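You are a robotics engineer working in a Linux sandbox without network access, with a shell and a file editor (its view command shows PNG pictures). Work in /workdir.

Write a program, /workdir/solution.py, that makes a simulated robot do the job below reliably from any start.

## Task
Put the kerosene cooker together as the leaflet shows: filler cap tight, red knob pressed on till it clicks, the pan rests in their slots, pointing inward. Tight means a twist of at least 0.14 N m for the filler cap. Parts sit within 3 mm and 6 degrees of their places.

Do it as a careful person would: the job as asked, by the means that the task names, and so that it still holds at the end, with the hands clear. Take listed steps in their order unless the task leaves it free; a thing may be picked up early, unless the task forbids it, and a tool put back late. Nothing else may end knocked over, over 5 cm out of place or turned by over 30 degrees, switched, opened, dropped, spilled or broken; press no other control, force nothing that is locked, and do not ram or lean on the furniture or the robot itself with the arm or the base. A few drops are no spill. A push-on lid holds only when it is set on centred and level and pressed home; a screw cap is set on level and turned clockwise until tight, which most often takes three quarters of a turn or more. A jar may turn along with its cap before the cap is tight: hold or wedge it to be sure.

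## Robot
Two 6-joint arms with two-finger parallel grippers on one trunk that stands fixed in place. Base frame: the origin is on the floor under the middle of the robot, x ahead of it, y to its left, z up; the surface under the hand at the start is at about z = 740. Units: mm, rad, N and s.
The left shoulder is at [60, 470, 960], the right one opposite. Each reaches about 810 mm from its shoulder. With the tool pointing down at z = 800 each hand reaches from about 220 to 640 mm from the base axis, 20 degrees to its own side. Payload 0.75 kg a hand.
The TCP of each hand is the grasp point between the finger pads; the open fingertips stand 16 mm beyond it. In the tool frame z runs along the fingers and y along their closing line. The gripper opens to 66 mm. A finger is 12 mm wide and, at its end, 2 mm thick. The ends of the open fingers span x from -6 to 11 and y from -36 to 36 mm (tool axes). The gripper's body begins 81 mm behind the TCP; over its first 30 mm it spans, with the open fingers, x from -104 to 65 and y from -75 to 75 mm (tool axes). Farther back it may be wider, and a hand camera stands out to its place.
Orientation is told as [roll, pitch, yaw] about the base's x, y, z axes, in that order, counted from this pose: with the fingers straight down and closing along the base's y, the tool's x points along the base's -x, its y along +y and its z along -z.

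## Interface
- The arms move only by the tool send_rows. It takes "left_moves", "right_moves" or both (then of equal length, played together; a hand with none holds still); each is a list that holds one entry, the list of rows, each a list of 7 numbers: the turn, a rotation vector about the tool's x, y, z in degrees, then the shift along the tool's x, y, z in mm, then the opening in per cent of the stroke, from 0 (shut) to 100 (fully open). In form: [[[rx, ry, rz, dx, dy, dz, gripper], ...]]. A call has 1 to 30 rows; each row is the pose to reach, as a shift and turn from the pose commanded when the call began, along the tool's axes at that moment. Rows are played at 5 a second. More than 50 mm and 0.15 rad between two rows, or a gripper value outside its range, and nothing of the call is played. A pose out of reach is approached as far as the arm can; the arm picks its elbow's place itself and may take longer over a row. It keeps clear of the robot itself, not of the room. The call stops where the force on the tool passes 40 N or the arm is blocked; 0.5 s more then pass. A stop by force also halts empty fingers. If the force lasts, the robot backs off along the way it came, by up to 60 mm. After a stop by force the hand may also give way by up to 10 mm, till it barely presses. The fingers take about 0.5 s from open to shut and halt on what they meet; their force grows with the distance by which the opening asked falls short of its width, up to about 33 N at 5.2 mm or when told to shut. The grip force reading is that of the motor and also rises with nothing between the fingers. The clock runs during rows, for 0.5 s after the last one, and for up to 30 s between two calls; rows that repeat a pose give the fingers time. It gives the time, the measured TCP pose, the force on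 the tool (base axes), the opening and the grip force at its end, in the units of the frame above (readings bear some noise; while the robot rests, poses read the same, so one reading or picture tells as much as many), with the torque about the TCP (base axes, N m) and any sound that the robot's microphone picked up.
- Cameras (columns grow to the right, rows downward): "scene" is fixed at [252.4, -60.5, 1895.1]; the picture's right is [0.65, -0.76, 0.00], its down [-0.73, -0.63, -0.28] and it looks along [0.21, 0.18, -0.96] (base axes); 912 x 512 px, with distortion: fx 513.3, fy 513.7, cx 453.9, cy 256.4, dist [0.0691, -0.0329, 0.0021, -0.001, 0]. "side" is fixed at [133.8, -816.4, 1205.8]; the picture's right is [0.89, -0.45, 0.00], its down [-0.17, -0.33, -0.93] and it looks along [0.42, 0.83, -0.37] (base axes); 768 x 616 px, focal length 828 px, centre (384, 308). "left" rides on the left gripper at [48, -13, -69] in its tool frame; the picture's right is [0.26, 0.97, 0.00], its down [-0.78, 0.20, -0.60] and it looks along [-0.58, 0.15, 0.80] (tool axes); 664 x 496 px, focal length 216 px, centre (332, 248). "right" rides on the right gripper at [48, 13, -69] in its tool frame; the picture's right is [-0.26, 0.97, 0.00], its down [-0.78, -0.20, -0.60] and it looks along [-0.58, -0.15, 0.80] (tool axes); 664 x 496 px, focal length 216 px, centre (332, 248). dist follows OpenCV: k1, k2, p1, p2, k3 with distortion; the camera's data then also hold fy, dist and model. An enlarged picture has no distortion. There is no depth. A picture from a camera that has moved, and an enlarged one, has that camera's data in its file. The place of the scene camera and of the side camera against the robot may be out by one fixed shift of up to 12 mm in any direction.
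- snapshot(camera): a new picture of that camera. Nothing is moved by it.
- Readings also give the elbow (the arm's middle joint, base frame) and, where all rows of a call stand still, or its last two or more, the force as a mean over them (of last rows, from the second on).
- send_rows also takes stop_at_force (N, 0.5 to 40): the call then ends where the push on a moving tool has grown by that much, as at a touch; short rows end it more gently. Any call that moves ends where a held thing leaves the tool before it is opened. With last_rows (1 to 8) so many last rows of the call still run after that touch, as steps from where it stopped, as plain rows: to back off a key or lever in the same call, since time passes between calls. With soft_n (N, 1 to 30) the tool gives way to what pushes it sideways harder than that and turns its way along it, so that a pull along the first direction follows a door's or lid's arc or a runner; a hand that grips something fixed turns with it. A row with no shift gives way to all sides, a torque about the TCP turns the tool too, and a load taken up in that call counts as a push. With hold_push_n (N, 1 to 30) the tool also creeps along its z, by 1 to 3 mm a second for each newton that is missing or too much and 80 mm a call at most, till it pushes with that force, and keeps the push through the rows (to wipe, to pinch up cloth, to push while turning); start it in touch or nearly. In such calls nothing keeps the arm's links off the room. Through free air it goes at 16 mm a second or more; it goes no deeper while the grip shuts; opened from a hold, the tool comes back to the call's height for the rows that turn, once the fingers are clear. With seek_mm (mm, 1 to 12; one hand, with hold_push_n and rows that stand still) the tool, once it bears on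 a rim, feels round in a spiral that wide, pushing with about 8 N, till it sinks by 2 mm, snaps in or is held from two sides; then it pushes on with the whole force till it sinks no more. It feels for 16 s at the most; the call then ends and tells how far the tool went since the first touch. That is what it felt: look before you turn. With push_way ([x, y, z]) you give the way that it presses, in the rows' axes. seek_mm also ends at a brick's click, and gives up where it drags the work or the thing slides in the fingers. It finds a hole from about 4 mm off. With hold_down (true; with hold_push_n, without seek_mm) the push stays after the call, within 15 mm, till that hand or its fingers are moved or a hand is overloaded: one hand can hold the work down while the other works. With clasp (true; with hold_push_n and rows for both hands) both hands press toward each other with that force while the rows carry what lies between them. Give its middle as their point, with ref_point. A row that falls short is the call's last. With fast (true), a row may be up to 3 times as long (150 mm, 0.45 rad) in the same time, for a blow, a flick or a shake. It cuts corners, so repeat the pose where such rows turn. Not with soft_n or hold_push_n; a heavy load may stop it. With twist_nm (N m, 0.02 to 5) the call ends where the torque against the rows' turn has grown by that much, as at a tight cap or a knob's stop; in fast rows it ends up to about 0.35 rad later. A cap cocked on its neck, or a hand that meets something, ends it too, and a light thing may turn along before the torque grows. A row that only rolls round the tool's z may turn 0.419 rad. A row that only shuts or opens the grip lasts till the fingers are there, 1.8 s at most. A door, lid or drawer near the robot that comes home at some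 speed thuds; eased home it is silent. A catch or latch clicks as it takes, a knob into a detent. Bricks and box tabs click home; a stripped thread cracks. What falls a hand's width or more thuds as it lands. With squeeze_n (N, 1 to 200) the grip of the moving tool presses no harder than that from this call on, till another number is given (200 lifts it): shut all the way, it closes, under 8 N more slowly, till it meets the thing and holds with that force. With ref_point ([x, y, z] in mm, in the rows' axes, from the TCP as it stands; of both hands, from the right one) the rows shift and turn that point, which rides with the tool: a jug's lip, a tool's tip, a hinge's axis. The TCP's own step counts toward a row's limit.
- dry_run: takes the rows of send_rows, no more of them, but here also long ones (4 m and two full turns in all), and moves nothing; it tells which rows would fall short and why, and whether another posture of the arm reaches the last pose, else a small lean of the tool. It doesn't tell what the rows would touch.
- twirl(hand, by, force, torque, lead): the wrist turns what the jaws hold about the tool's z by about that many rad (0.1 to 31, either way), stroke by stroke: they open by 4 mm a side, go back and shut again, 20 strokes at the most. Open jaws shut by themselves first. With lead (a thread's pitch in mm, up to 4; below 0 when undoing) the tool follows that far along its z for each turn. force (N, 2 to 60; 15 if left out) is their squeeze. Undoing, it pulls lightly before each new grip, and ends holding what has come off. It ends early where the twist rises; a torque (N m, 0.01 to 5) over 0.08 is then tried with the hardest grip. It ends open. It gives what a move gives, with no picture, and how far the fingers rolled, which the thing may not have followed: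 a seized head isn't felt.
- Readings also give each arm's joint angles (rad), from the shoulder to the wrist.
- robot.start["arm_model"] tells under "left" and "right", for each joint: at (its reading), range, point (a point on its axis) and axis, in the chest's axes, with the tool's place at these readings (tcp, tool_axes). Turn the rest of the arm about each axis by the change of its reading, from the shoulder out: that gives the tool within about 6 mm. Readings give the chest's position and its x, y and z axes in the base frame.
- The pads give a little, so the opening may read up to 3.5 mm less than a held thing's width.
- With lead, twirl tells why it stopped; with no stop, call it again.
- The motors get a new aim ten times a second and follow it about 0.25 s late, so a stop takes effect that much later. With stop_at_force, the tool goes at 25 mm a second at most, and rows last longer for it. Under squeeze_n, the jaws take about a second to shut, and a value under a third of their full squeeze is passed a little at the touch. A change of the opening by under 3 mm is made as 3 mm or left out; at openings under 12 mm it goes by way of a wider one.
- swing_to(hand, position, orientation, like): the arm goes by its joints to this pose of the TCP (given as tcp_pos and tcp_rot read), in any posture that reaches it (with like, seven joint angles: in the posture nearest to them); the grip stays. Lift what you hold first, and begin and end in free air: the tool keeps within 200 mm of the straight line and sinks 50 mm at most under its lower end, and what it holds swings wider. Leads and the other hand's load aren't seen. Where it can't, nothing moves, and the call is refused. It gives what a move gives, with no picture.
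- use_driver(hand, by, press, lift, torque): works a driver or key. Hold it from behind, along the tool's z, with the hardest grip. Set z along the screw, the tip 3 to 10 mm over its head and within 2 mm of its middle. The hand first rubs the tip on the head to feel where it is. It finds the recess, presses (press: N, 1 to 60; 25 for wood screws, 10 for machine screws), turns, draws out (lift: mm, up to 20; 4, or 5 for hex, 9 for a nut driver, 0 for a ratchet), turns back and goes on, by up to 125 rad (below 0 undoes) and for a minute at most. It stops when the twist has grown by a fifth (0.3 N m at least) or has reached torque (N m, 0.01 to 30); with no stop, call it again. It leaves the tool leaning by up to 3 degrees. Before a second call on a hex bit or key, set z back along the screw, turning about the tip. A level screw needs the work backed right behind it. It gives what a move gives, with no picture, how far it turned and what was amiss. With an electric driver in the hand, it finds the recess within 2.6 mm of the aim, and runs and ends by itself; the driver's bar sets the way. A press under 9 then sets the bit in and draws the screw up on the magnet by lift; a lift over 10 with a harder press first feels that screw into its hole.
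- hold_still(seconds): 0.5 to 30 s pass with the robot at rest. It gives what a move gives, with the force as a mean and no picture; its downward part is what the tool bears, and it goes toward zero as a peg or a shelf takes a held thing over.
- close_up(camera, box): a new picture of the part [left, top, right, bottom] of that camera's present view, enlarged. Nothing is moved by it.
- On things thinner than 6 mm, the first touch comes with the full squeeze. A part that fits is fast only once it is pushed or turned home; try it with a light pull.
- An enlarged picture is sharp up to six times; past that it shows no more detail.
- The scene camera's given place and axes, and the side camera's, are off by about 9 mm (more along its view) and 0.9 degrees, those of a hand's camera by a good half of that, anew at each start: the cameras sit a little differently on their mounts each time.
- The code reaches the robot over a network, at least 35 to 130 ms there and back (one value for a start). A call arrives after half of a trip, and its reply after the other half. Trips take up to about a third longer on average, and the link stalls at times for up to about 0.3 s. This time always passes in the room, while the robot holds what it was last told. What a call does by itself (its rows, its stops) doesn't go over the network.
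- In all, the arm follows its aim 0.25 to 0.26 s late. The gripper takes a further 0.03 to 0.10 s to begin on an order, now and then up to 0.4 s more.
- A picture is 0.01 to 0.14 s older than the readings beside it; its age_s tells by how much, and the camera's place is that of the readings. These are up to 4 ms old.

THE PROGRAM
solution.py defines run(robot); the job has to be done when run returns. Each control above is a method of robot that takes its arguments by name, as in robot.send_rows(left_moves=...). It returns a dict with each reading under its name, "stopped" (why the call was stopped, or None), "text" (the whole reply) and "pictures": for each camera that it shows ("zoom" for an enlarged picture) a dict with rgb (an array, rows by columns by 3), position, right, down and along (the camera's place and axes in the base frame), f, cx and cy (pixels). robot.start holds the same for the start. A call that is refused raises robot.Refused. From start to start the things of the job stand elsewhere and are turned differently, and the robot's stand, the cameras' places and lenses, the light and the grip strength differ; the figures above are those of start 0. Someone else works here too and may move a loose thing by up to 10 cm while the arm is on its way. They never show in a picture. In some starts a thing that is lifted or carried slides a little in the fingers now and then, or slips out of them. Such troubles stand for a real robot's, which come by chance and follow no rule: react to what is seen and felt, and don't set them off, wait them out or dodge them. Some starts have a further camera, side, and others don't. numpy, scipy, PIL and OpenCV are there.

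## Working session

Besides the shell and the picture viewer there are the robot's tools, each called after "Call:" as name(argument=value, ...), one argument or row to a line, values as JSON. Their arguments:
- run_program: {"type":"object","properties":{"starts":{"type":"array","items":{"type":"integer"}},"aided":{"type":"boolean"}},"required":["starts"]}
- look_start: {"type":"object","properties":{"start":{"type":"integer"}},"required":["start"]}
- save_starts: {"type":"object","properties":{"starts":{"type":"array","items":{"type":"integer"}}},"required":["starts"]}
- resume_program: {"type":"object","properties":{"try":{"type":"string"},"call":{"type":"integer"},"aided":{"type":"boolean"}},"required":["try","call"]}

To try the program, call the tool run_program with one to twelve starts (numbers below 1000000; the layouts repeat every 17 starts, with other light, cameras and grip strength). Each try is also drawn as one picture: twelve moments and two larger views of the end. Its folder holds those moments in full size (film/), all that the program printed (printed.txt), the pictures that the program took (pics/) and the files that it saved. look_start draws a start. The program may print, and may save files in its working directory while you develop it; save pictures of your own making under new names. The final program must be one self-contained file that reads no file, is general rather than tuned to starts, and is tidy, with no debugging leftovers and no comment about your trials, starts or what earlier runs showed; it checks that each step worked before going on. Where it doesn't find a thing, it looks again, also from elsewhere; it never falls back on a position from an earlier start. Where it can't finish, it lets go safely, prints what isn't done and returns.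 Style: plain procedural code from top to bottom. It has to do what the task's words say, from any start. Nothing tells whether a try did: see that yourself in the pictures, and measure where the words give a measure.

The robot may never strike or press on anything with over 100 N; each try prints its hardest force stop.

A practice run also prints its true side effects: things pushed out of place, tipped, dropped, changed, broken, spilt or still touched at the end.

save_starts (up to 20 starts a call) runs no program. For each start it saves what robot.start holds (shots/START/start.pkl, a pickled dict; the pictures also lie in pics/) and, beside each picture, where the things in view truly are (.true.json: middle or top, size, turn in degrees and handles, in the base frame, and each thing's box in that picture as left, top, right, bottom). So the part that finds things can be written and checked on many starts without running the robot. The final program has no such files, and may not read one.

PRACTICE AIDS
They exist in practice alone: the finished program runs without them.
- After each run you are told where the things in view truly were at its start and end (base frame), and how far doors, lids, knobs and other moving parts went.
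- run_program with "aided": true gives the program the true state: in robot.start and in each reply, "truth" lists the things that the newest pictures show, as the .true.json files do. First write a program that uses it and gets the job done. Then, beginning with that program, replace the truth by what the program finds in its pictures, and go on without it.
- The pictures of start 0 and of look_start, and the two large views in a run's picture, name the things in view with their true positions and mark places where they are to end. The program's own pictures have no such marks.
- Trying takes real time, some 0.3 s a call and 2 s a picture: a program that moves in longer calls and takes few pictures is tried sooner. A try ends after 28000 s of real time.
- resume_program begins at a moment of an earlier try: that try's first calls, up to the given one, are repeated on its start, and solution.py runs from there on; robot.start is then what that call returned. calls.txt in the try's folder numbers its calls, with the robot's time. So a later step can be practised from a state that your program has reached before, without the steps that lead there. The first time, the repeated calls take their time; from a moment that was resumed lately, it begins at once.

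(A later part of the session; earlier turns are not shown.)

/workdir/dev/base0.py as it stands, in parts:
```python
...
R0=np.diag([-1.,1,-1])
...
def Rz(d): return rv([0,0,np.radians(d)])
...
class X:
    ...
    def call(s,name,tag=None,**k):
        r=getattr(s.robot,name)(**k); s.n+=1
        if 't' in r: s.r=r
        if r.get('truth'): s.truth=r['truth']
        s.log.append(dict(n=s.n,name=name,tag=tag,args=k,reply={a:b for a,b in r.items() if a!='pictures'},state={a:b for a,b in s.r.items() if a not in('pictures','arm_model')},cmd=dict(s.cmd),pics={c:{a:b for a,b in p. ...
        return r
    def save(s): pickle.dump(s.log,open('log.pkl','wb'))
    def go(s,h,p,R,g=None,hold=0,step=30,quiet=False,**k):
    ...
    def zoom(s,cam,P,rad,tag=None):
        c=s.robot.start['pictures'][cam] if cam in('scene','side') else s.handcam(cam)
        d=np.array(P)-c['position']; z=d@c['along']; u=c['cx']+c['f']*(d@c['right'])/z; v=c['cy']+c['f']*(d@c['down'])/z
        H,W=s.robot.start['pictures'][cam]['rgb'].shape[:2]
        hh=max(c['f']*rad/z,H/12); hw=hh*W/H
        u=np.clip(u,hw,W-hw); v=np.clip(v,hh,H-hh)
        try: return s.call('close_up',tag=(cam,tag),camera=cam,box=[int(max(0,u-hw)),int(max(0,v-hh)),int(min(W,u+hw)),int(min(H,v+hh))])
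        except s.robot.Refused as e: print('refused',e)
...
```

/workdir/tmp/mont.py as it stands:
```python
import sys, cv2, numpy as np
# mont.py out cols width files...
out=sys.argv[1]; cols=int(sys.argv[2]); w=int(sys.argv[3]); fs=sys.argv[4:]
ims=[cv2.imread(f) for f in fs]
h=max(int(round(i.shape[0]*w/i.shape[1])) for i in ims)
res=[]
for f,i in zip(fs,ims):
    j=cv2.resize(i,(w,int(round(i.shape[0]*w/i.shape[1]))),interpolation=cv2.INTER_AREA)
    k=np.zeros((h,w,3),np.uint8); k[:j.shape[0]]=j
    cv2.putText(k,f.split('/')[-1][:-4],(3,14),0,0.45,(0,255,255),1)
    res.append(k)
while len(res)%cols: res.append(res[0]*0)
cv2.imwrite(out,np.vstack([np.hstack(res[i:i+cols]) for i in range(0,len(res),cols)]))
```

View /workdir/tmp/m.png

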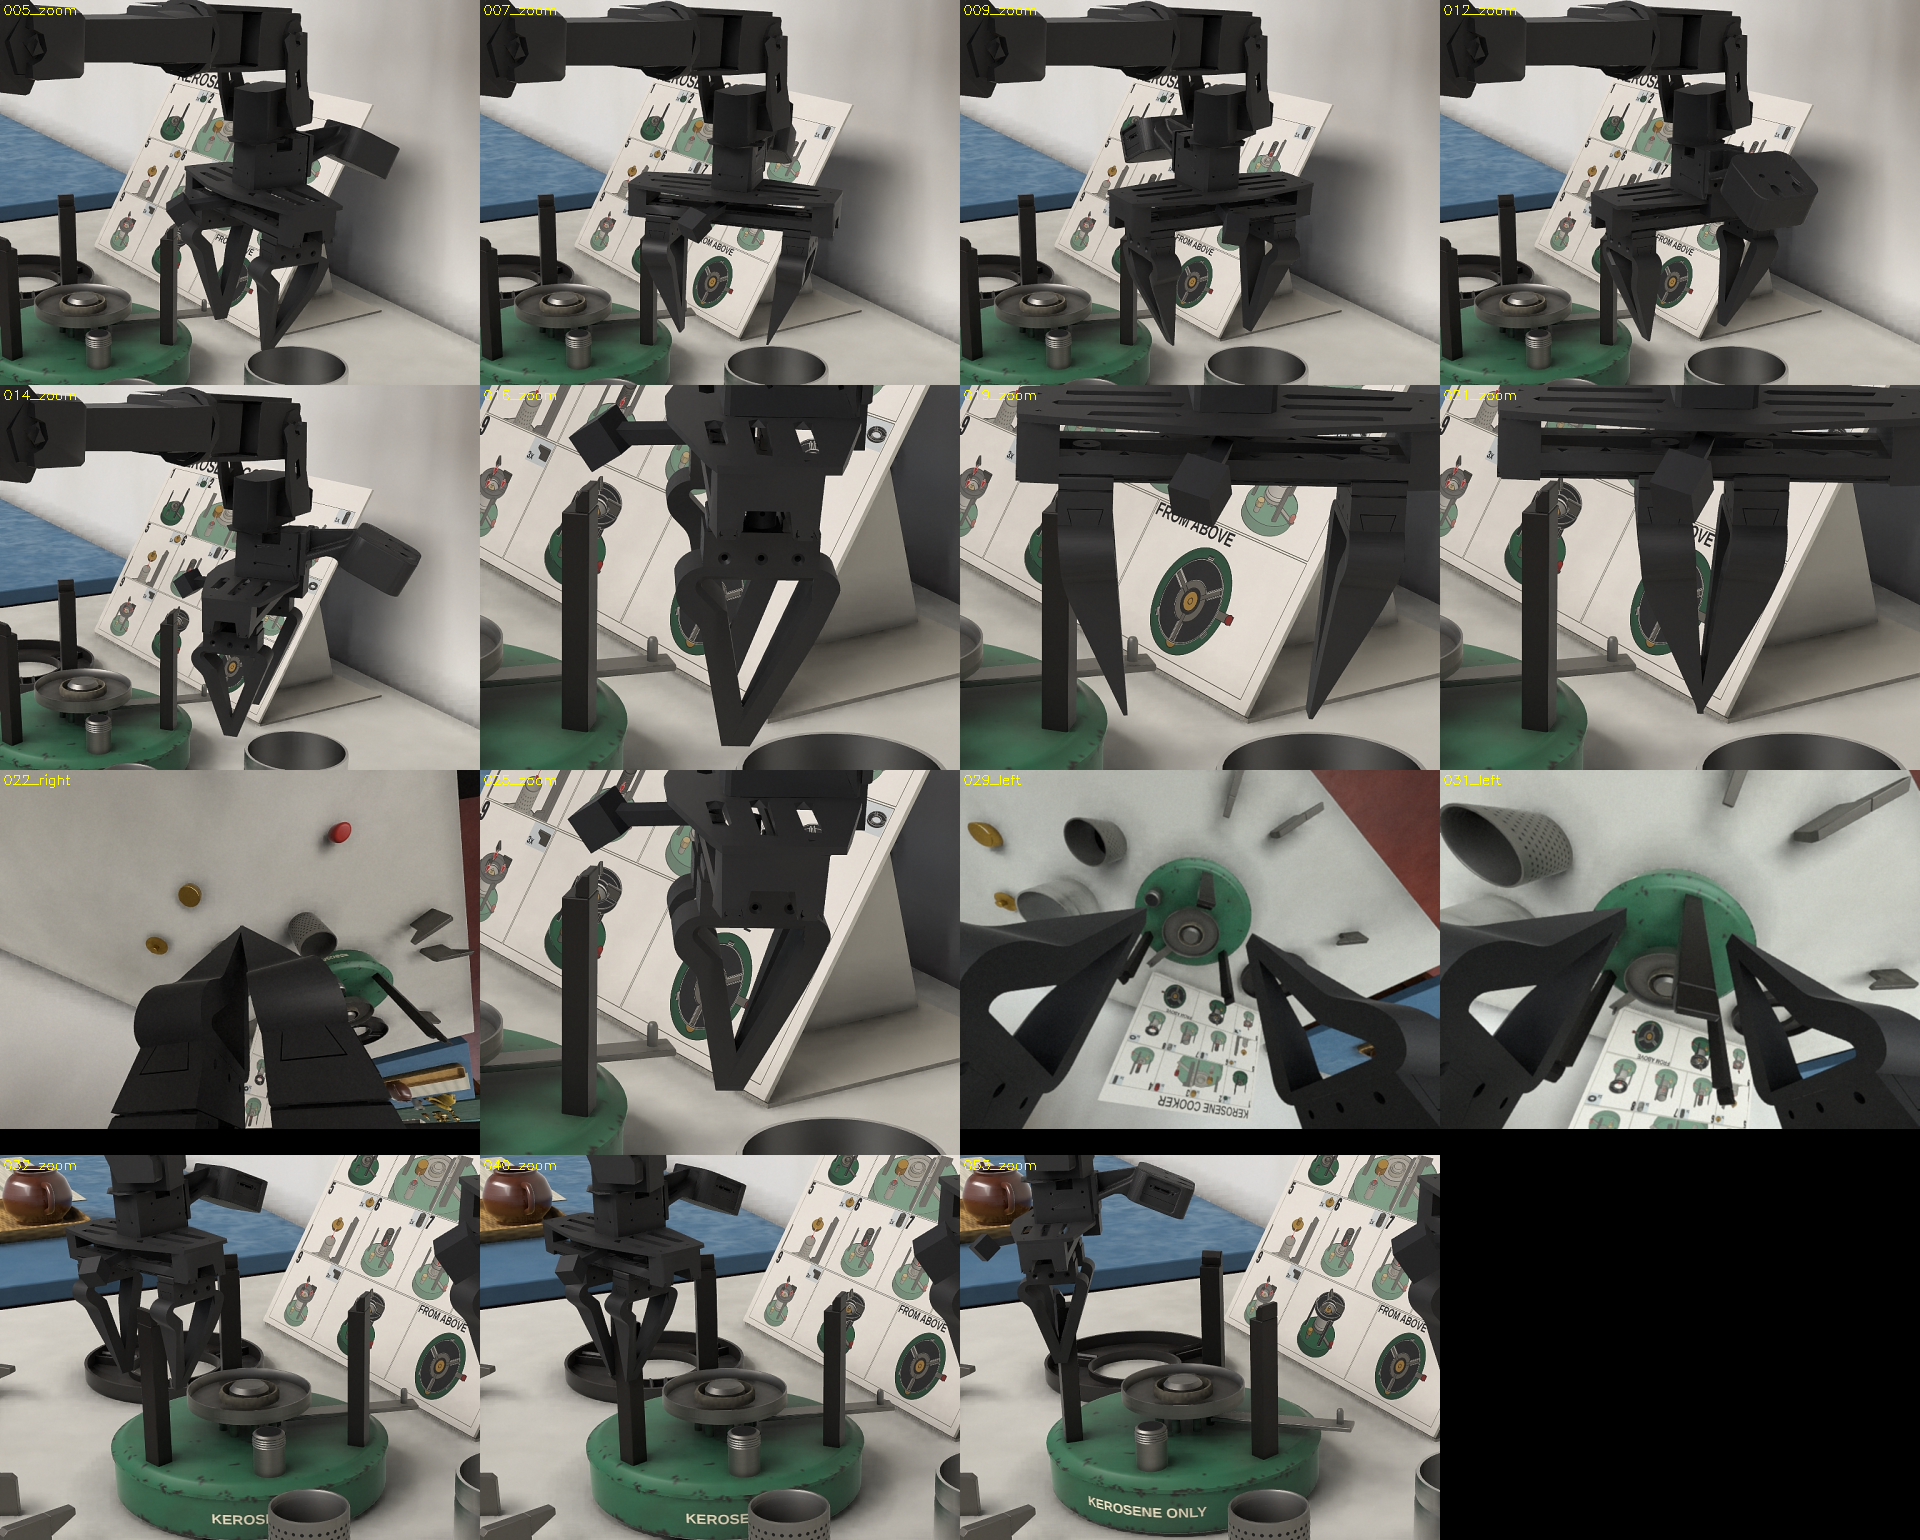

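```bash
cd /workdir; cat dev/base0.py > solution.py; cat >> solution.py <<'EOF'
def run(robot):
    x=X(robot)
    T=robot.start['truth']
    x.go('right',[250,-800,1050],Rz(-45)@R0)
    x.go('left',[250,800,1050],Rz(45)@R0)
    x.call('snapshot',camera='scene'); T=x.truth
    x.call('snapshot',camera='side')
    for t in T:
        if 'leaflet' in t['name'] or abs(t['centre'][1])>600: continue
        for cam in ('scene','side'):
            x.zoom(cam,t['centre'],max(t['size'])*0.55,t['name'])
    tk=[t for t in T if 'tank' in t['name']][0]; yaw=tk['yaw']; c=np.array(tk['centre']); c[2]=740; c-=Rz(yaw)@[14.5,0,0]
    for P in ([0,0,75],[0,-78,70],[135,0,70],[0,97,165],[84,-48,165],[-84,-48,165]):
        for cam in ('scene','side'):
            x.zoom(cam,c+Rz(yaw)@P,50,'tankpart')
    x.save()
EOF
```

```text
(no output)
```

Call:
run_program(
  starts=[0,2,6,9,11],
  aided=true,
)

```text
start 0: the program ran to its end; ended at 16 s after 38 calls; force stops 0; side effects: none; picture: runs/005_start0/film.png
truly, at the start (base frame, mm): kerosene cooker tank middle [543.0, 134.0, 829.0], turned -13.0 degrees; narrow flame sleeve middle [411.0, -340.0, 777.0], turned -26.0 degrees; flame spreader middle [727.0, -225.0, 752.0], turned -47.0 degrees; wide flame sleeve middle [490.0, -57.0, 775.0], turned -86.0 degrees; heat drum middle [643.0, -96.0, 780.0], turned -105.0 degrees; cooker top ring middle [567.0, 431.0, 749.0], turned 104.0 degrees; pan rest middle [377.0, 454.0, 757.0], turned 131.0 degrees; pan rest middle [330.0, 83.0, 757.0], turned -164.0 degrees; pan rest middle [308.0, 182.0, 757.0], turned -25.0 degrees; filler cap middle [596.0, -240.0, 749.0], turned -21.0 degrees; wick lever knob middle [386.0, -156.0, 751.0], turned -19.0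 degrees
truly, at the end (base frame, mm): kerosene cooker tank middle [543.0, 134.0, 829.0], turned -13.0 degrees; narrow flame sleeve middle [411.0, -340.0, 777.0], turned -26.0 degrees; flame spreader middle [727.0, -225.0, 752.0], turned -47.0 degrees; wide flame sleeve middle [490.0, -57.0, 775.0], turned -86.0 degrees; heat drum middle [643.0, -96.0, 780.0], turned -105.0 degrees; cooker top ring middle [567.0, 431.0, 749.0], turned 104.0 degrees; pan rest middle [377.0, 454.0, 757.0], turned 131.0 degrees; pan rest middle [330.0, 83.0, 757.0], turned -164.0 degrees; pan rest middle [308.0, 182.0, 757.0], turned -25.0 degrees; filler cap middle [596.0, -240.0, 749.0], turned -21.0 degrees; wick lever knob middle [386.0, -156.0, 751.0], turned -19.0 degrees; red rice dough middle [485.0, -1025.0, 769.0], turned -90.0 degrees; steel dough disc middle [485.0, -1025.0, 742.0], turned 0.0 degrees
1 right t 5.7 at [ 249.7 -795.  1035.1] err [ -0.3   5.  -14.9] [ 2.43 -0.   -0.06] F [-4.2, 7.5, -3.7] [-0.08, 0.03, -0.11] w 66.0 0.1 None
2 left t 10.5 at [ 250.2  794.8 1038.2] err [  0.2  -5.2 -11.8] [-1.99 -0.04 -0.18] F [-4.6, -7.4, -4.8] [0.03, -0.09, 0.0] w 66.0 0.1 None

start 2: the program ran to its end; ended at 13 s after 38 calls; force stops 0; side effects: none; picture: runs/005_start2/film.png
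truly, at the start (base frame, mm): kerosene cooker tank middle [589.0, -80.0, 829.0], turned -99.0 degrees; narrow flame sleeve middle [358.0, -175.0, 777.0], turned -80.0 degrees; flame spreader middle [534.0, -314.0, 752.0], turned -152.0 degrees; wide flame sleeve middle [589.0, -397.0, 775.0], turned -160.0 degrees; heat drum middle [658.0, -515.0, 780.0], turned -156.0 degrees; cooker top ring middle [588.0, 298.0, 749.0], turned 88.0 degrees; pan rest middle [456.0, 108.0, 757.0], turned 138.0 degrees; pan rest middle [376.0, 206.0, 757.0], turned 101.0 degrees; pan rest middle [435.0, 282.0, 757.0], turned 99.0 degrees; filler cap middle [360.0, -277.0, 749.0], turned 148.0 degrees; wick lever knob middle [645.0, -298.0, 751.0], turned 44.0 degrees
truly, at the end (base frame, mm): kerosene cooker tank middle [589.0, -80.0, 829.0], turned -99.0 degrees; narrow flame sleeve middle [358.0, -175.0, 777.0], turned -80.0 degrees; flame spreader middle [534.0, -314.0, 752.0], turned -152.0 degrees; wide flame sleeve middle [589.0, -397.0, 775.0], turned -160.0 degrees; heat drum middle [658.0, -515.0, 780.0], turned -156.0 degrees; cooker top ring middle [588.0, 298.0, 749.0], turned 88.0 degrees; pan rest middle [456.0, 108.0, 757.0], turned 138.0 degrees; pan rest middle [376.0, 206.0, 757.0], turned 101.0 degrees; pan rest middle [435.0, 282.0, 757.0], turned 99.0 degrees; filler cap middle [360.0, -277.0, 749.0], turned 148.0 degrees; wick lever knob middle [645.0, -298.0, 751.0], turned 44.0 degrees
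1 right t 4.4 at [ 251.1 -795.6 1041.2] err [ 1.1  4.4 -8.8] [ 1.54 -0.32  0.01] F [-3.2, 7.3, -4.7] [-0.05, -0.02, -0.12] w 66.1 0.0 None
2 left t 10.2 at [ 247.6  795.8 1036.3] err [ -2.4  -4.2 -13.7] [-2.39 -0.29  0.23] F [-3.5, -6.9, -4.1] [0.11, 0.02, 0.14] w 66.1 0.2 None

start 6: the program ran to its end; ended at 14 s after 38 calls; force stops 0; side effects: none; picture: runs/005_start6/film.png
truly, at the start (base frame, mm): kerosene cooker tank middle [421.0, -82.0, 829.0], turned 88.0 degrees; narrow flame sleeve middle [709.0, -133.0, 777.0], turned 76.0 degrees; flame spreader middle [624.0, -251.0, 752.0], turned 89.0 degrees; wide flame sleeve middle [566.0, -498.0, 775.0], turned 82.0 degrees; heat drum middle [505.0, -327.0, 780.0], turned 5.0 degrees; cooker top ring middle [534.0, 265.0, 749.0], turned -39.0 degrees; pan rest middle [315.0, 196.0, 757.0], turned 71.0 degrees; pan rest middle [382.0, 93.0, 757.0], turned 147.0 degrees; pan rest middle [354.0, 416.0, 757.0], turned 13.0 degrees; filler cap middle [339.0, -321.0, 749.0], turned -173.0 degrees; wick lever knob middle [613.0, -330.0, 751.0], turned 39.0 degrees
truly, at the end (base frame, mm): kerosene cooker tank middle [421.0, -82.0, 829.0], turned 88.0 degrees; narrow flame sleeve middle [709.0, -133.0, 777.0], turned 76.0 degrees; flame spreader middle [624.0, -251.0, 752.0], turned 89.0 degrees; wide flame sleeve middle [566.0, -498.0, 775.0], turned 82.0 degrees; heat drum middle [505.0, -327.0, 780.0], turned 5.0 degrees; cooker top ring middle [534.0, 265.0, 749.0], turned -39.0 degrees; pan rest middle [315.0, 196.0, 757.0], turned 71.0 degrees; pan rest middle [382.0, 93.0, 757.0], turned 147.0 degrees; pan rest middle [354.0, 416.0, 757.0], turned 13.0 degrees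; filler cap middle [339.0, -321.0, 749.0], turned -173.0 degrees; wick lever knob middle [613.0, -330.0, 751.0], turned 39.0 degrees; cane tray middle [497.0, 1030.0, 751.0], turned -90.0 degrees
1 right t 4.6 at [ 250.4 -795.9 1041.1] err [ 0.4  4.1 -8.9] [ 1.82 -0.28  0.18] F [-4.4, 8.6, -4.8] [-0.13, -0.01, -0.06] w 66.0 0.1 None
2 left t 10.2 at [ 247.5  796.4 1036.1] err [ -2.5  -3.6 -13.9] [-2.11 -0.    0.11] F [-3.8, -8.8, -3.8] [0.13, 0.0, 0.07] w 66.0 0.1 None

start 9: the program ran to its end; ended at 16 s after 38 calls; force stops 0; side effects: none; picture: runs/005_start9/film.png
truly, at the start (base frame, mm): kerosene cooker tank middle [498.0, 18.0, 829.0], turned 180.0 degrees; narrow flame sleeve middle [451.0, -384.0, 777.0], turned 65.0 degrees; flame spreader middle [283.0, -325.0, 752.0], turned 25.0 degrees; wide flame sleeve middle [552.0, -369.0, 775.0], turned -12.0 degrees; heat drum middle [441.0, -233.0, 780.0], turned -52.0 degrees; cooker top ring middle [487.0, 333.0, 749.0], turned -120.0 degrees; pan rest middle [281.0, 302.0, 757.0], turned -23.0 degrees; pan rest middle [318.0, -92.0, 757.0], turned -82.0 degrees; pan rest middle [283.0, 183.0, 757.0], turned 155.0 degrees; filler cap middle [341.0, -232.0, 749.0], turned -176.0 degrees; wick lever knob middle [374.0, -365.0, 751.0], turned -138.0 degrees
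truly, at the end (base frame, mm): kerosene cooker tank middle [498.0, 18.0, 829.0], turned 180.0 degrees; narrow flame sleeve middle [451.0, -384.0, 777.0], turned 65.0 degrees; flame spreader middle [283.0, -325.0, 752.0], turned 25.0 degrees; wide flame sleeve middle [552.0, -369.0, 775.0], turned -12.0 degrees; heat drum middle [441.0, -233.0, 780.0], turned -52.0 degrees; cooker top ring middle [487.0, 333.0, 749.0], turned -120.0 degrees; pan rest middle [281.0, 302.0, 757.0], turned -23.0 degrees; pan rest middle [318.0, -92.0, 757.0], turned -82.0 degrees; pan rest middle [283.0, 183.0, 757.0], turned 155.0 degrees; filler cap middle [341.0, -232.0, 749.0], turned -176.0 degrees; wick lever knob middle [374.0, -365.0, 751.0], turned -138.0 degrees
1 right t 4.6 at [ 250.5 -795.1 1040.4] err [ 0.5  4.9 -9.6] [ 1.94 -0.16  0.06] F [-4.4, 8.9, -4.7] [-0.09, 0.06, -0.13] w 66.0 0.1 None
2 left t 10.2 at [ 248.6  795.6 1036.5] err [ -1.4  -4.4 -13.5] [-2.43 -0.    0.12] F [-3.8, -7.2, -4.3] [0.06, -0.03, 0.11] w 66.0 0.0 None

start 11: the program ran to its end; ended at 15 s after 38 calls; force stops 0; side effects: none; picture: runs/005_start11/film.png
truly, at the start (base frame, mm): kerosene cooker tank middle [437.0, -16.0, 829.0], turned -90.0 degrees; narrow flame sleeve middle [555.0, -491.0, 777.0], turned -27.0 degrees; flame spreader middle [361.0, -246.0, 752.0], turned 126.0 degrees; wide flame sleeve middle [452.0, -308.0, 775.0], turned -176.0 degrees; heat drum middle [669.0, -270.0, 780.0], turned 174.0 degrees; cooker top ring middle [565.0, 311.0, 749.0], turned 70.0 degrees; pan rest middle [404.0, 273.0, 757.0], turned -57.0 degrees; pan rest middle [617.0, -16.0, 757.0], turned 50.0 degrees; pan rest middle [319.0, 250.0, 757.0], turned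 15.0 degrees; filler cap middle [579.0, -338.0, 749.0], turned -170.0 degrees; wick lever knob middle [522.0, -274.0, 751.0], turned -99.0 degrees
truly, at the end (base frame, mm): kerosene cooker tank middle [437.0, -16.0, 829.0], turned -90.0 degrees; narrow flame sleeve middle [555.0, -491.0, 777.0], turned -27.0 degrees; flame spreader middle [361.0, -246.0, 752.0], turned 126.0 degrees; wide flame sleeve middle [452.0, -308.0, 775.0], turned -176.0 degrees; heat drum middle [669.0, -270.0, 780.0], turned 174.0 degrees; cooker top ring middle [565.0, 311.0, 749.0], turned 70.0 degrees; pan rest middle [404.0, 273.0, 757.0], turned -57.0 degrees; pan rest middle [617.0, -16.0, 757.0], turned 50.0 degrees; pan rest middle [319.0, 250.0, 757.0], turned 15.0 degrees; filler cap middle [579.0, -338.0, 749.0], turned -170.0 degrees; wick lever knob middle [522.0, -274.0, 751.0], turned -99.0 degrees; cane tray middle [497.0, 1030.0, 751.0], turned -90.0 degrees
1 right t 4.8 at [ 250.2 -794.2 1039.4] err [  0.2   5.8 -10.6] [ 2.03 -0.08  0.29] F [-2.1, 8.0, -4.5] [-0.08, -0.08, -0.09] w 66.0 0.1 None
2 left t 10.4 at [ 251.   794.6 1037.3] err [  1.   -5.4 -12.7] [-2.35 -0.09  0.23] F [-2.4, -7.0, -2.5] [-0.01, -0.07, 0.09] w 66.0 0.2 None
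```

```bash
cd /workdir
P=runs/005_start2/pics; ls $P/*.png | wc -l; python3 tmp/mont.py tmp/m.png 4 480 $(ls $P/*zoom.png | tail -n 12) $(ls runs/005_start9/pics/*zoom.png | tail -n 12 | head -6)  $(ls $P/*zoom.png | head -n 2)
```

```text
40
```

View /workdir/tmp/m.png

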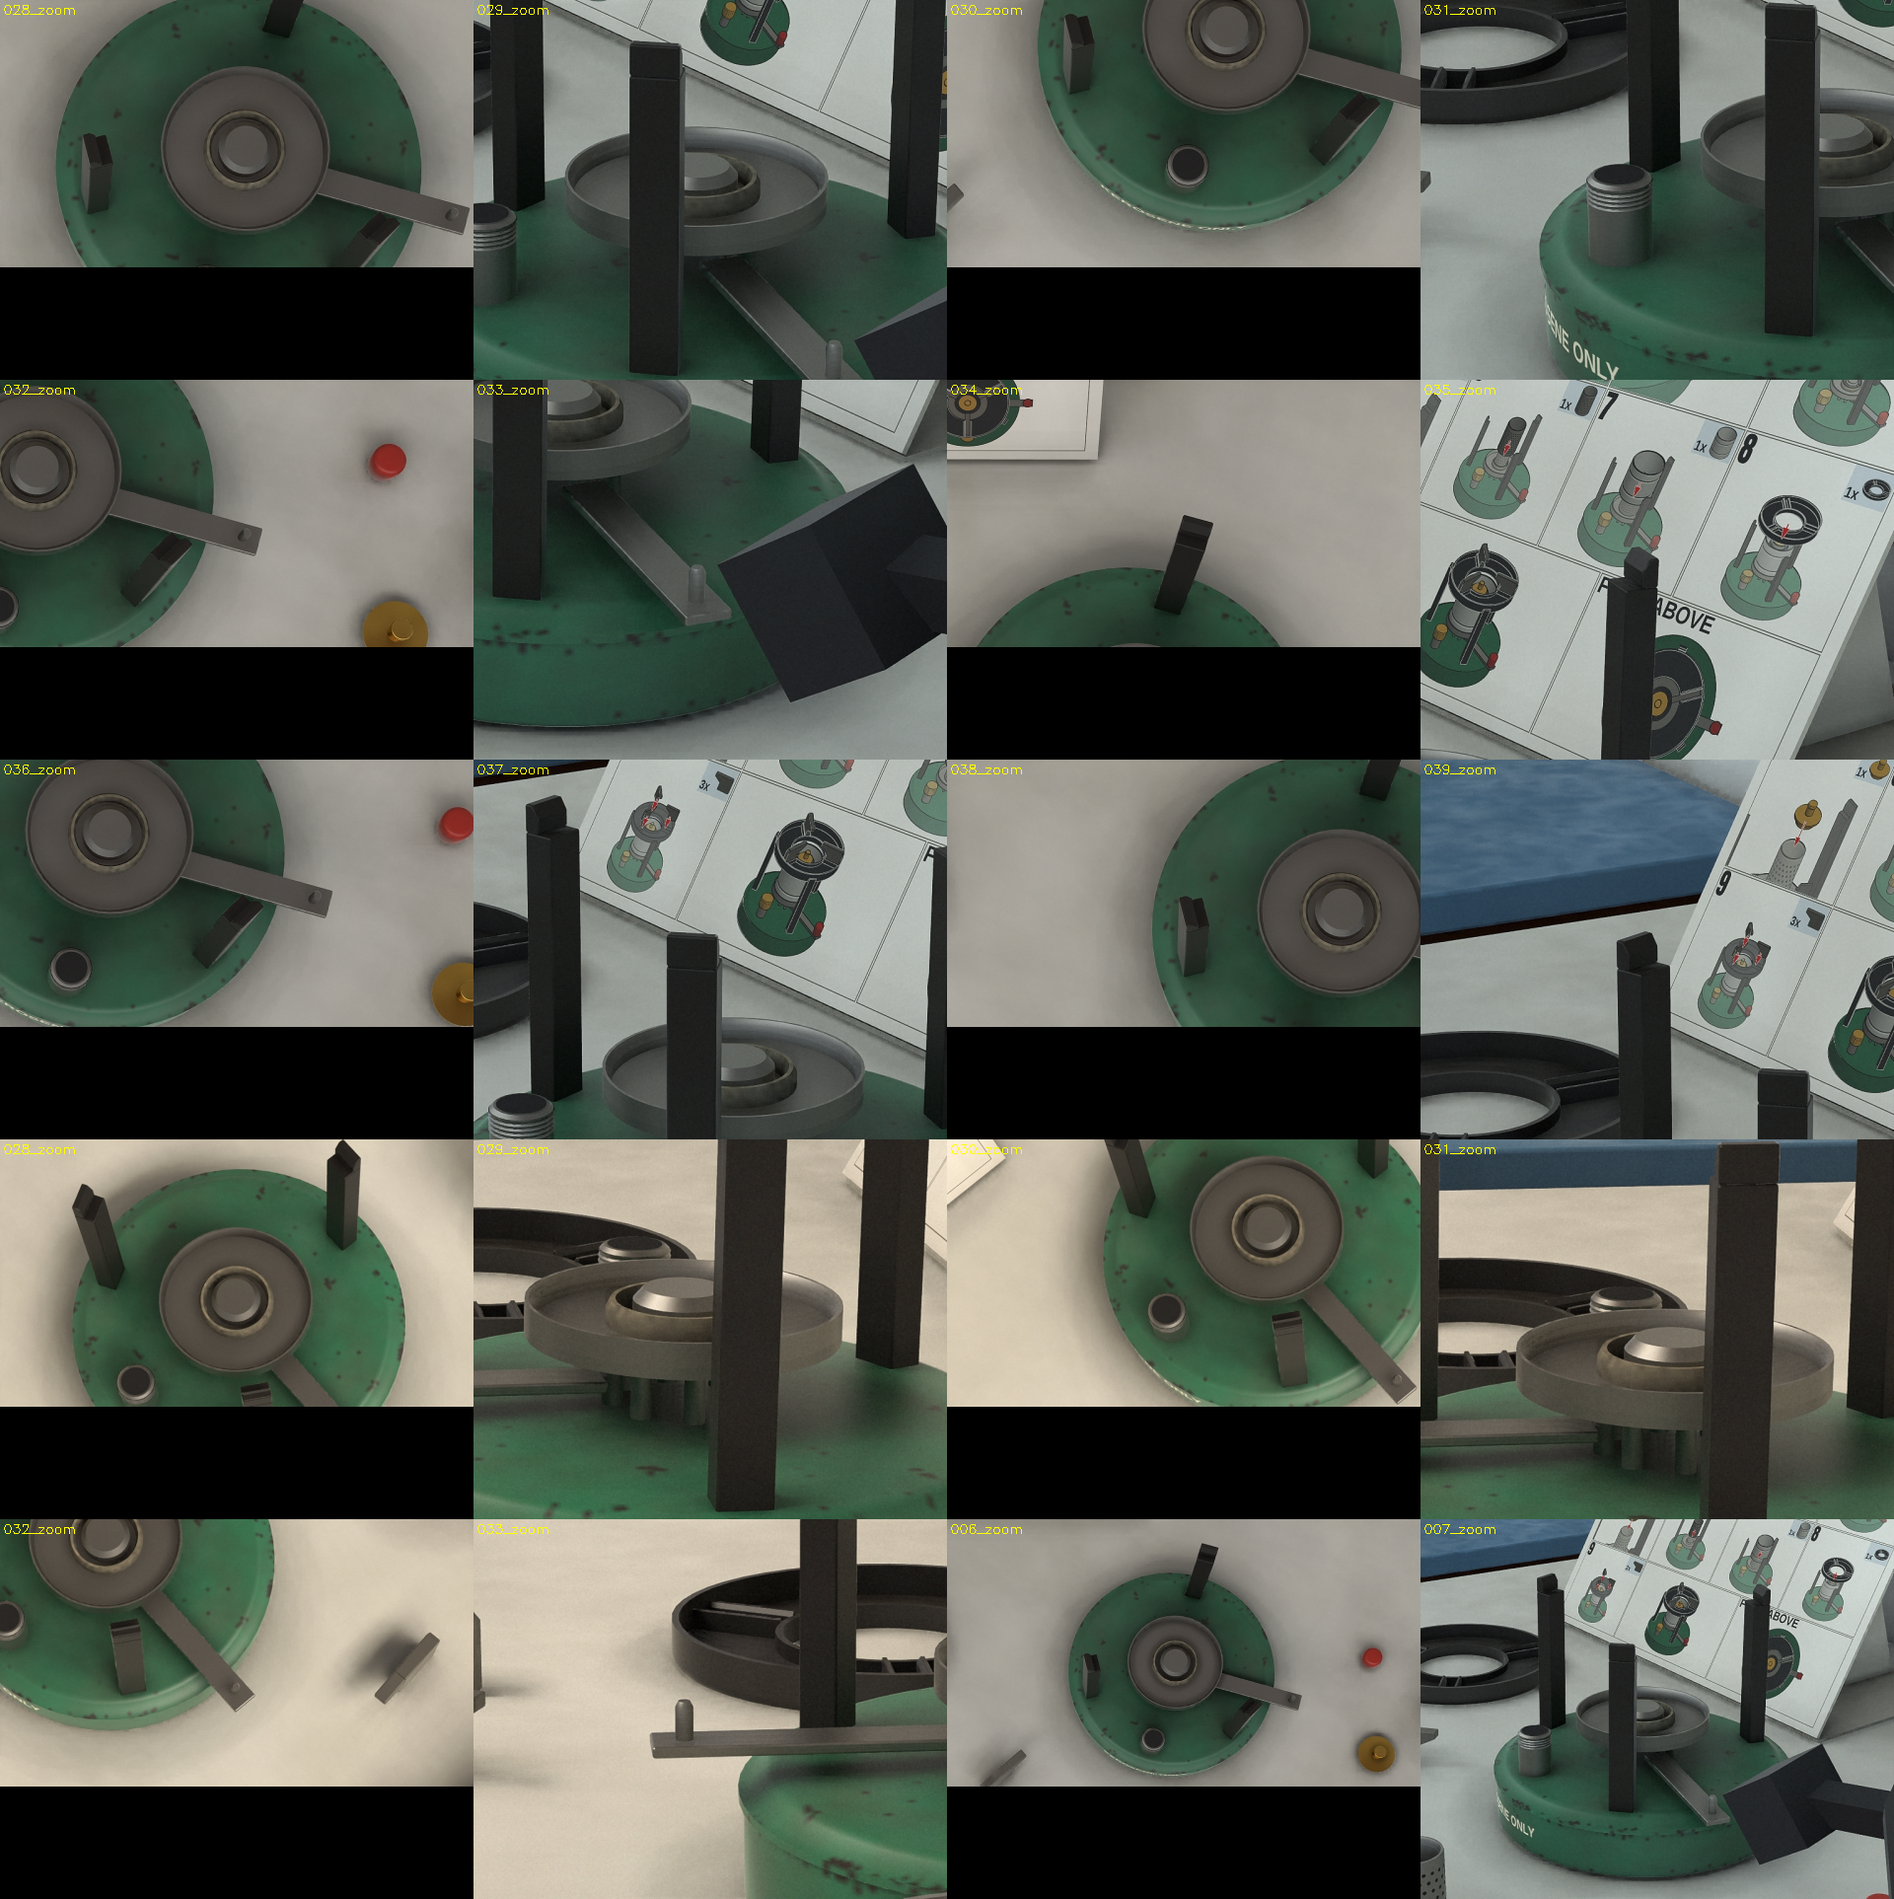

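```bash
cd /workdir; cat > dev/vis0.py <<'EOF'
import numpy as np, cv2, json, pickle, glob
from scipy.spatial.transform import Rotation as Rot
np.set_printoptions(suppress=True,precision=2,linewidth=200)
def rv(w): return Rot.from_rotvec(w).as_matrix()
def lg(R): return Rot.from_matrix(R).as_rotvec()
def Rz(d): return rv([0,0,np.radians(d)])
def frame(R=np.eye(3),p=(0,0,0)):
    T=np.eye(4); T[:3,:3]=R; T[:3,3]=p; return T
inv=np.linalg.inv
def ap(T,P): return np.asarray(P)@T[:3,:3].T+T[:3,3]
def lathe(prof,at=(0,0),n=48,soft=()):
    return dict(kind='lathe',prof=np.array(prof,float),at=np.array([at[0],at[1],0.]),n=n,soft=soft)
def prism(poly,y0,y1,yaw=0,n=6):
    poly=np.array(poly,float); m=len(poly); R=Rz(yaw)
    V=np.array([[x,y,z] for y in (y0,y1) for x,z in poly])@R.T
    E=[(i,(i+1)%m) for i in range(m)]+[(m+i,m+(i+1)%m) for i in range(m)]+[(i,m+i) for i in range(m)]
    N=[R@[0,-1,0],R@[0,1,0]]; D=[-y0,y1]; c=poly.mean(0)
    for i in range(m):
        e=poly[(i+1)%m]-poly[i]; nn=np.array([e[1],-e[0]])/np.linalg.norm(e)
        if nn@(poly[i]-c)<0: nn=-nn
        N.append(R@[nn[0],0,nn[1]]); D.append(nn@poly[i])
    return dict(kind='prism',V=V,E=np.array(E),N=np.array(N),D=np.array(D),n=n)
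def box(x0,x1,y0,y1,z0,z1,yaw=0,n=6): return prism([(x0,z0),(x1,z0),(x1,z1),(x0,z1)],y0,y1,yaw,n)
def edges(shape,eye):
    P=[];T=[];I=[]
    for k,s in enumerate(shape):
        if s['kind']=='prism':
            for j,(a,b) in enumerate(s['E']):
                f=(np.arange(s['n'])+.7)/(s['n']+.4); d=s['V'][b]-s['V'][a]
                P.append(s['V'][a]+f[:,None]*d); T.append(np.tile(d/np.linalg.norm(d),(len(f),1))); I+= [k*100+j]*len(f)
        else:
            e=eye-s['at']; az=np.arctan2(e[1],e[0]); rho=np.hypot(e[0],e[1]); a=np.arange(s['n'])*2*np.pi/s['n']
            pr=s['prof']
            for j,(r,z) in enumerate(pr):
                if r>0 and j not in s['soft']:
                    P.append(s['at']+np.c_[r*np.cos(a),r*np.sin(a),z+0*a]); T.append(np.c_[-np.sin(a),np.cos(a),0*a]); I+=[k*100+j]*len(a)
            for j in range(len(pr)-1):
                (r0,z0),(r1,z1)=pr[j],pr[j+1]
                if z1-z0<1e-6: continue
                b=(r1-r0)/(z1-z0); c=(r0+b*(e[2]-z0))/rho
                for sg in (-1,1):
                    th=az+sg*np.arccos(np.clip(c,-1,1)); f=(np.arange(4)+.5)/4; r=r0+f*(r1-r0)
                    P.append(s['at']+np.c_[r*np.cos(th),r*np.sin(th),z0+f*(z1-z0)])
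                    t=np.array([b*np.cos(th),b*np.sin(th),1]); T.append(np.tile(t/np.linalg.norm(t),(4,1))); I+=[(k*100+50+j) if abs(c)<1 else -1]*4
    return np.vstack(P),np.vstack(T),np.array(I)
def first_hit(shape,eye,D):
    best=np.full(len(D),np.inf); who=np.full(len(D),-1)
    with np.errstate(all='ignore'):
        for k,s in enumerate(shape):
            if s['kind']=='prism':
                den=D@s['N'].T; t=(s['D']-s['N']@eye)/den
                tin=np.where(den<0,t,-np.inf).max(1); tout=np.where(den>0,t,np.inf).min(1)
                t=np.where((tin<tout)&(tin>0),tin,np.inf)
            else:
                e=eye-s['at']; t=np.full(len(D),np.inf); pr=s['prof']
                for (r0,z0),(r1,z1) in zip(pr[:-1],pr[1:]):
                    if abs(z1-z0)<1e-3:
                        u=(z0-e[2])/D[:,2]; r=np.hypot(e[0]+u*D[:,0],e[1]+u*D[:,1])
                        t=np.where((u>0)&(r>=min(r0,r1))&(r<=max(r0,r1)),np.minimum(t,u),t)
                    else:
                        b=(r1-r0)/(z1-z0); re=r0+b*(e[2]-z0)
                        A=D[:,0]**2+D[:,1]**2-(b*D[:,2])**2; B=e[0]*D[:,0]+e[1]*D[:,1]-re*b*D[:,2]; C=e[0]**2+e[1]**2-re**2
                        q=np.sqrt(B*B-A*C)
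                        for u in ((-B-q)/A,(-B+q)/A):
                            z=e[2]+u*D[:,2]
                            t=np.where((u>0)&(z>=min(z0,z1))&(z<=max(z0,z1)),np.minimum(t,u),t)
            who[t<best]=k; best=np.minimum(best,t)
    return best,who
def camT(c): 
    R=np.array([c['right'],c['down'],c['along']],float).T; U,_,Vt=np.linalg.svd(R); return frame(U@Vt,c['position'])
def proj(c,Pc): return np.c_[c['cx']+c['f']*Pc[:,0]/Pc[:,2],c['cy']+c.get('fy',c['f'])*Pc[:,1]/Pc[:,2]]
def visible(shape,Tco,c,tol=.8):
    eye=inv(Tco)[:3,3]; P,T,I=edges(shape,eye); D=P-eye; d=np.linalg.norm(D,axis=1); D/=d[:,None]
    S=np.cross(D,T); S/=np.linalg.norm(S,axis=1)[:,None]+1e-9
    t0,_=first_hit(shape,eye,D); 
    Pc=ap(Tco,P); uv=proj(c,Pc); H,W=c['rgb'].shape[:2]
    ta,_=first_hit(shape,eye,D+S*.08/d[:,None]); tb,_=first_hit(shape,eye,D-S*.08/d[:,None])
    ok=(np.maximum(ta,tb)>d-tol)&(I>=0)&(Pc[:,2]>5)&(uv[:,0]>4)&(uv[:,0]<W-5)&(uv[:,1]>4)&(uv[:,1]<H-5)
    n=proj(c,ap(Tco,P+T*.1))-uv; n/=np.linalg.norm(n,axis=1)[:,None]+1e-12; n=np.c_[-n[:,1],n[:,0]]
    return ok,P,uv,n,I
def prep(c):
    if 'L' not in c: c['L']=np.log(c['rgb'].astype(np.float32)+25)
    return c['L']
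def profiles(c,uv,n,W,step=.5,along=3,sig=1.):
    L=prep(c); t=np.arange(-W-3*sig,W+3*sig+1e-6,step); tg=np.c_[n[:,1],-n[:,0]]; acc=0
    for a in range(-along,along+1):
        X=(uv[:,None,:]+t[None,:,None]*n[:,None,:]+a*tg[:,None,:]-.5).astype(np.float32)
        acc=acc+cv2.remap(L,X[...,0],X[...,1],cv2.INTER_LINEAR,borderMode=cv2.BORDER_REPLICATE)
    from scipy.ndimage import gaussian_filter1d
    g=gaussian_filter1d(acc/(2*along+1),sig/step,axis=1,order=1)/step
    k=np.abs(t)<=W
    return t[k],np.linalg.norm(g,axis=2)[:,k]
def match(c,uv,n,W):
    t,g=profiles(c,uv,n,W,sig=max(1.,W/6))
    pk=np.zeros_like(g,bool); pk[:,1:-1]=(g[:,1:-1]>g[:,:-2])&(g[:,1:-1]>=g[:,2:])
    sc=np.where(pk,np.minimum(g,.06)*np.exp(-.5*(t/(W*.5))**2),0); j=np.clip(sc.argmax(1),1,len(t)-2); i=np.arange(len(j))
    a,b,d=g[i,j-1],g[i,j],g[i,j+1]; off=t[j]+np.clip(.5*(a-d)/(a-2*b+d-1e-9),-1,1)*(t[1]-t[0])
    return off,np.where(sc.max(1)>0,np.clip((b-.008)/.04,0,1),0)
def fitpose(shape,Tco,c,Ws=(20,12,8,5,3,3),rot=1e2):
    for W in Ws:
        ok,P,uv,n,I=visible(shape,Tco,c); P,uv,n=P[ok],uv[ok],n[ok]
        off,w=match(c,uv,n,W); J=jac(c,Tco,P,n); x=np.zeros(6)
        for it in range(8):
            ww=w/(1+((off-J@x)/(W*.25))**2); x=np.linalg.solve(J.T@(J*ww[:,None])+np.diag([rot*W*W]*3+[1e-3]*3),J.T@(ww*off))
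        Tco=Tco@frame(rv(x[:3]),x[3:])
    return Tco
def jac(c,Tco,P,n):
    Pc=ap(Tco,P); g=np.c_[n[:,0],n[:,1],-(n[:,0]*Pc[:,0]+n[:,1]*Pc[:,1])/Pc[:,2]]*c['f']/Pc[:,2:]
    go=g@Tco[:3,:3]; return np.c_[np.cross(P,go),go]
def shift_search(shape,Tco,c,R=90):
    ok,P,uv,n,I=visible(shape,Tco,c); uv,n=uv[ok],n[ok]
    t,g=profiles(c,uv,n,R*1.45,step=1,sig=2,along=2); g=np.minimum(g,.04)
    X=np.stack(np.meshgrid(np.arange(-R,R+1,2),np.arange(-R,R+1,2)),-1).reshape(-1,2)
    k=np.random.default_rng(0).permutation(len(n))[:400]
    j=np.round(X@n[k].T-t[0]).astype(int); sc=g[k[None,:],j].mean(1); s=X[sc.argmax()]
    T=Tco.copy(); T[:2,3]+=s*ap(Tco,P[ok]).mean(0)[2]/c['f']; return T
def draw(shape,Tco,c,im=None,k=1,col=(0,255,255)):
    if im is None: im=cv2.resize(np.clip((c['rgb'][:,:,::-1]/255.)**.65*255,0,255).astype(np.uint8),None,fx=k,fy=k,interpolation=cv2.INTER_CUBIC)
    sh=[dict(s,n=s['n']*2) for s in shape]
    ok,P,uv,n,I=visible(sh,Tco,c)
    for u in uv[ok]: cv2.circle(im,(int((u[0]*k-.5)*16),int((u[1]*k-.5)*16)),12,col,-1,cv2.LINE_AA,4)
    return im
def loadpic(f):
    c=json.load(open(f[:-4]+'.json')); c['rgb']=cv2.imread(f)[:,:,::-1].copy(); c['file']=f; return c
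def loadrun(d):
    log=pickle.load(open(d+'/log.pkl','rb')); fs=sorted(f for f in glob.glob(d+'/pics/*.png') if not f.split('/')[-1].startswith('000')); k=0
    for e in log:
        for cam in e['pics']:
            e['file']=fs[k]; k+=1
    assert k==len(fs),(k,len(fs))
    return log
EOF
cat > dev/shapes0.py <<'EOF'
from vis0 import *
def tank(p):
    S=[lathe([(0,0),(p['tr'],0),(p['tr'],p['tz0']),(117,p['tz1']),(p['tr2'],p['tz2']),(p['tr3'],p['tz3']),(0,p['tz3'])],n=72,soft=(2,4,5)),
       lathe([(0,p['pz0']),(p['pr'],p['pz0']),(p['pr'],p['pz1']),(p['pr1'],p['pz1']),(p['pr2'],p['pz2']),(p['pr2'],p['fz']),(0,p['fz'])],n=60,soft=(4,)),
       lathe([(p['wr0'],p['fz']),(p['wr0'],p['wz0']),(p['wr1'],p['wz']),(p['wr2'],p['wz']),(p['wr2'],p['fz'])],n=36,soft=(1,)),
       lathe([(p['br'],p['fz']),(p['br'],p['bz0']),(p['br1'],p['bz']),(0,p['bz'])],n=30),
       lathe([(p['nr'],p['tz3']),(p['nr'],p['nz0']),(p['nr1'],p['nz']),(p['nr2'],p['nz']),(0,p['nz'])],at=(0,-p['ny']),n=24),
       box(20,146,-p['lw'],p['lw'],p['lz0'],p['lz'],n=10),
       lathe([(p['ir'],p['lz']),(p['ir'],p['iz0']),(p['ir1'],p['iz']),(0,p['iz'])],at=(p['ix'],0),n=10,soft=(1,))]
    for a in (90,210,330):
        S+=[box(p['sr0'],p['sr1'],-p['sw'],p['sw'],p['tz3'],p['sz'],a,n=6),
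            prism([(p['ur0'],p['sz']),(p['ur1'],p['sz']),(p['ur1'],177),(p['ur2'],177),(p['ur0'],p['uz'])],-p['sw'],p['sw'],a,n=3)]
    return S
TANK=dict(tr=115,tz0=34,tz1=37,tr2=112,tz2=43,tr3=102,tz3=47,pz0=71,pr=52,pz1=83,pr1=51,pr2=49,pz2=79,fz=74,wr0=26,wz0=80,wr1=24,wz=83,wr2=21,br=17,bz0=81,br1=13,bz=86,nr=13,nz0=80,nr1=11,nz=83,nr2=9,ny=80,lw=9,lz0=58,lz=62,ir=3,iz0=72,ir1=1.5,iz=75,ix=136,sr0=86,sr1=101,sw=9,sz=165,ur0=95,ur1=101,ur2=99,uz=172)
def truthT(t):
    c=np.array(t['centre'],float); c[2]=740; R=Rz(t['yaw'])
    if 'tank' in t['name']: c-=R@[14.5,0,0]
    return frame(R,c)
EOF
cat > tmp/t1.py <<'EOF'
import sys; sys.path.insert(0,'dev')
from shapes0 import *
log=loadrun('runs/005_start0')
T=log[2]['reply']['truth']; tk=[t for t in T if 'tank' in t['name']][0]
ims=[]
for e in log:
    if e['tag'] and 'tank' in e['tag'][1] and e['tag'][1]!='tankpart':
        c=loadpic(e['file']); Tco=inv(camT(c))@truthT(tk); S=tank(TANK)
        Tco=shift_search(S,Tco,c); Tco=fitpose(S,Tco,c,rot=1e4)
        im=draw(S,Tco,c,k=1.5); ims.append(im[:900,150:1150] if e['tag'][0]=='side' else np.pad(im[:,300:1100],((0,900-im.shape[0]),(0,0),(0,0))))
cv2.imwrite('tmp/m.png',np.hstack(ims))
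EOF
python3 tmp/t1.py
```

```text
(no output)
```

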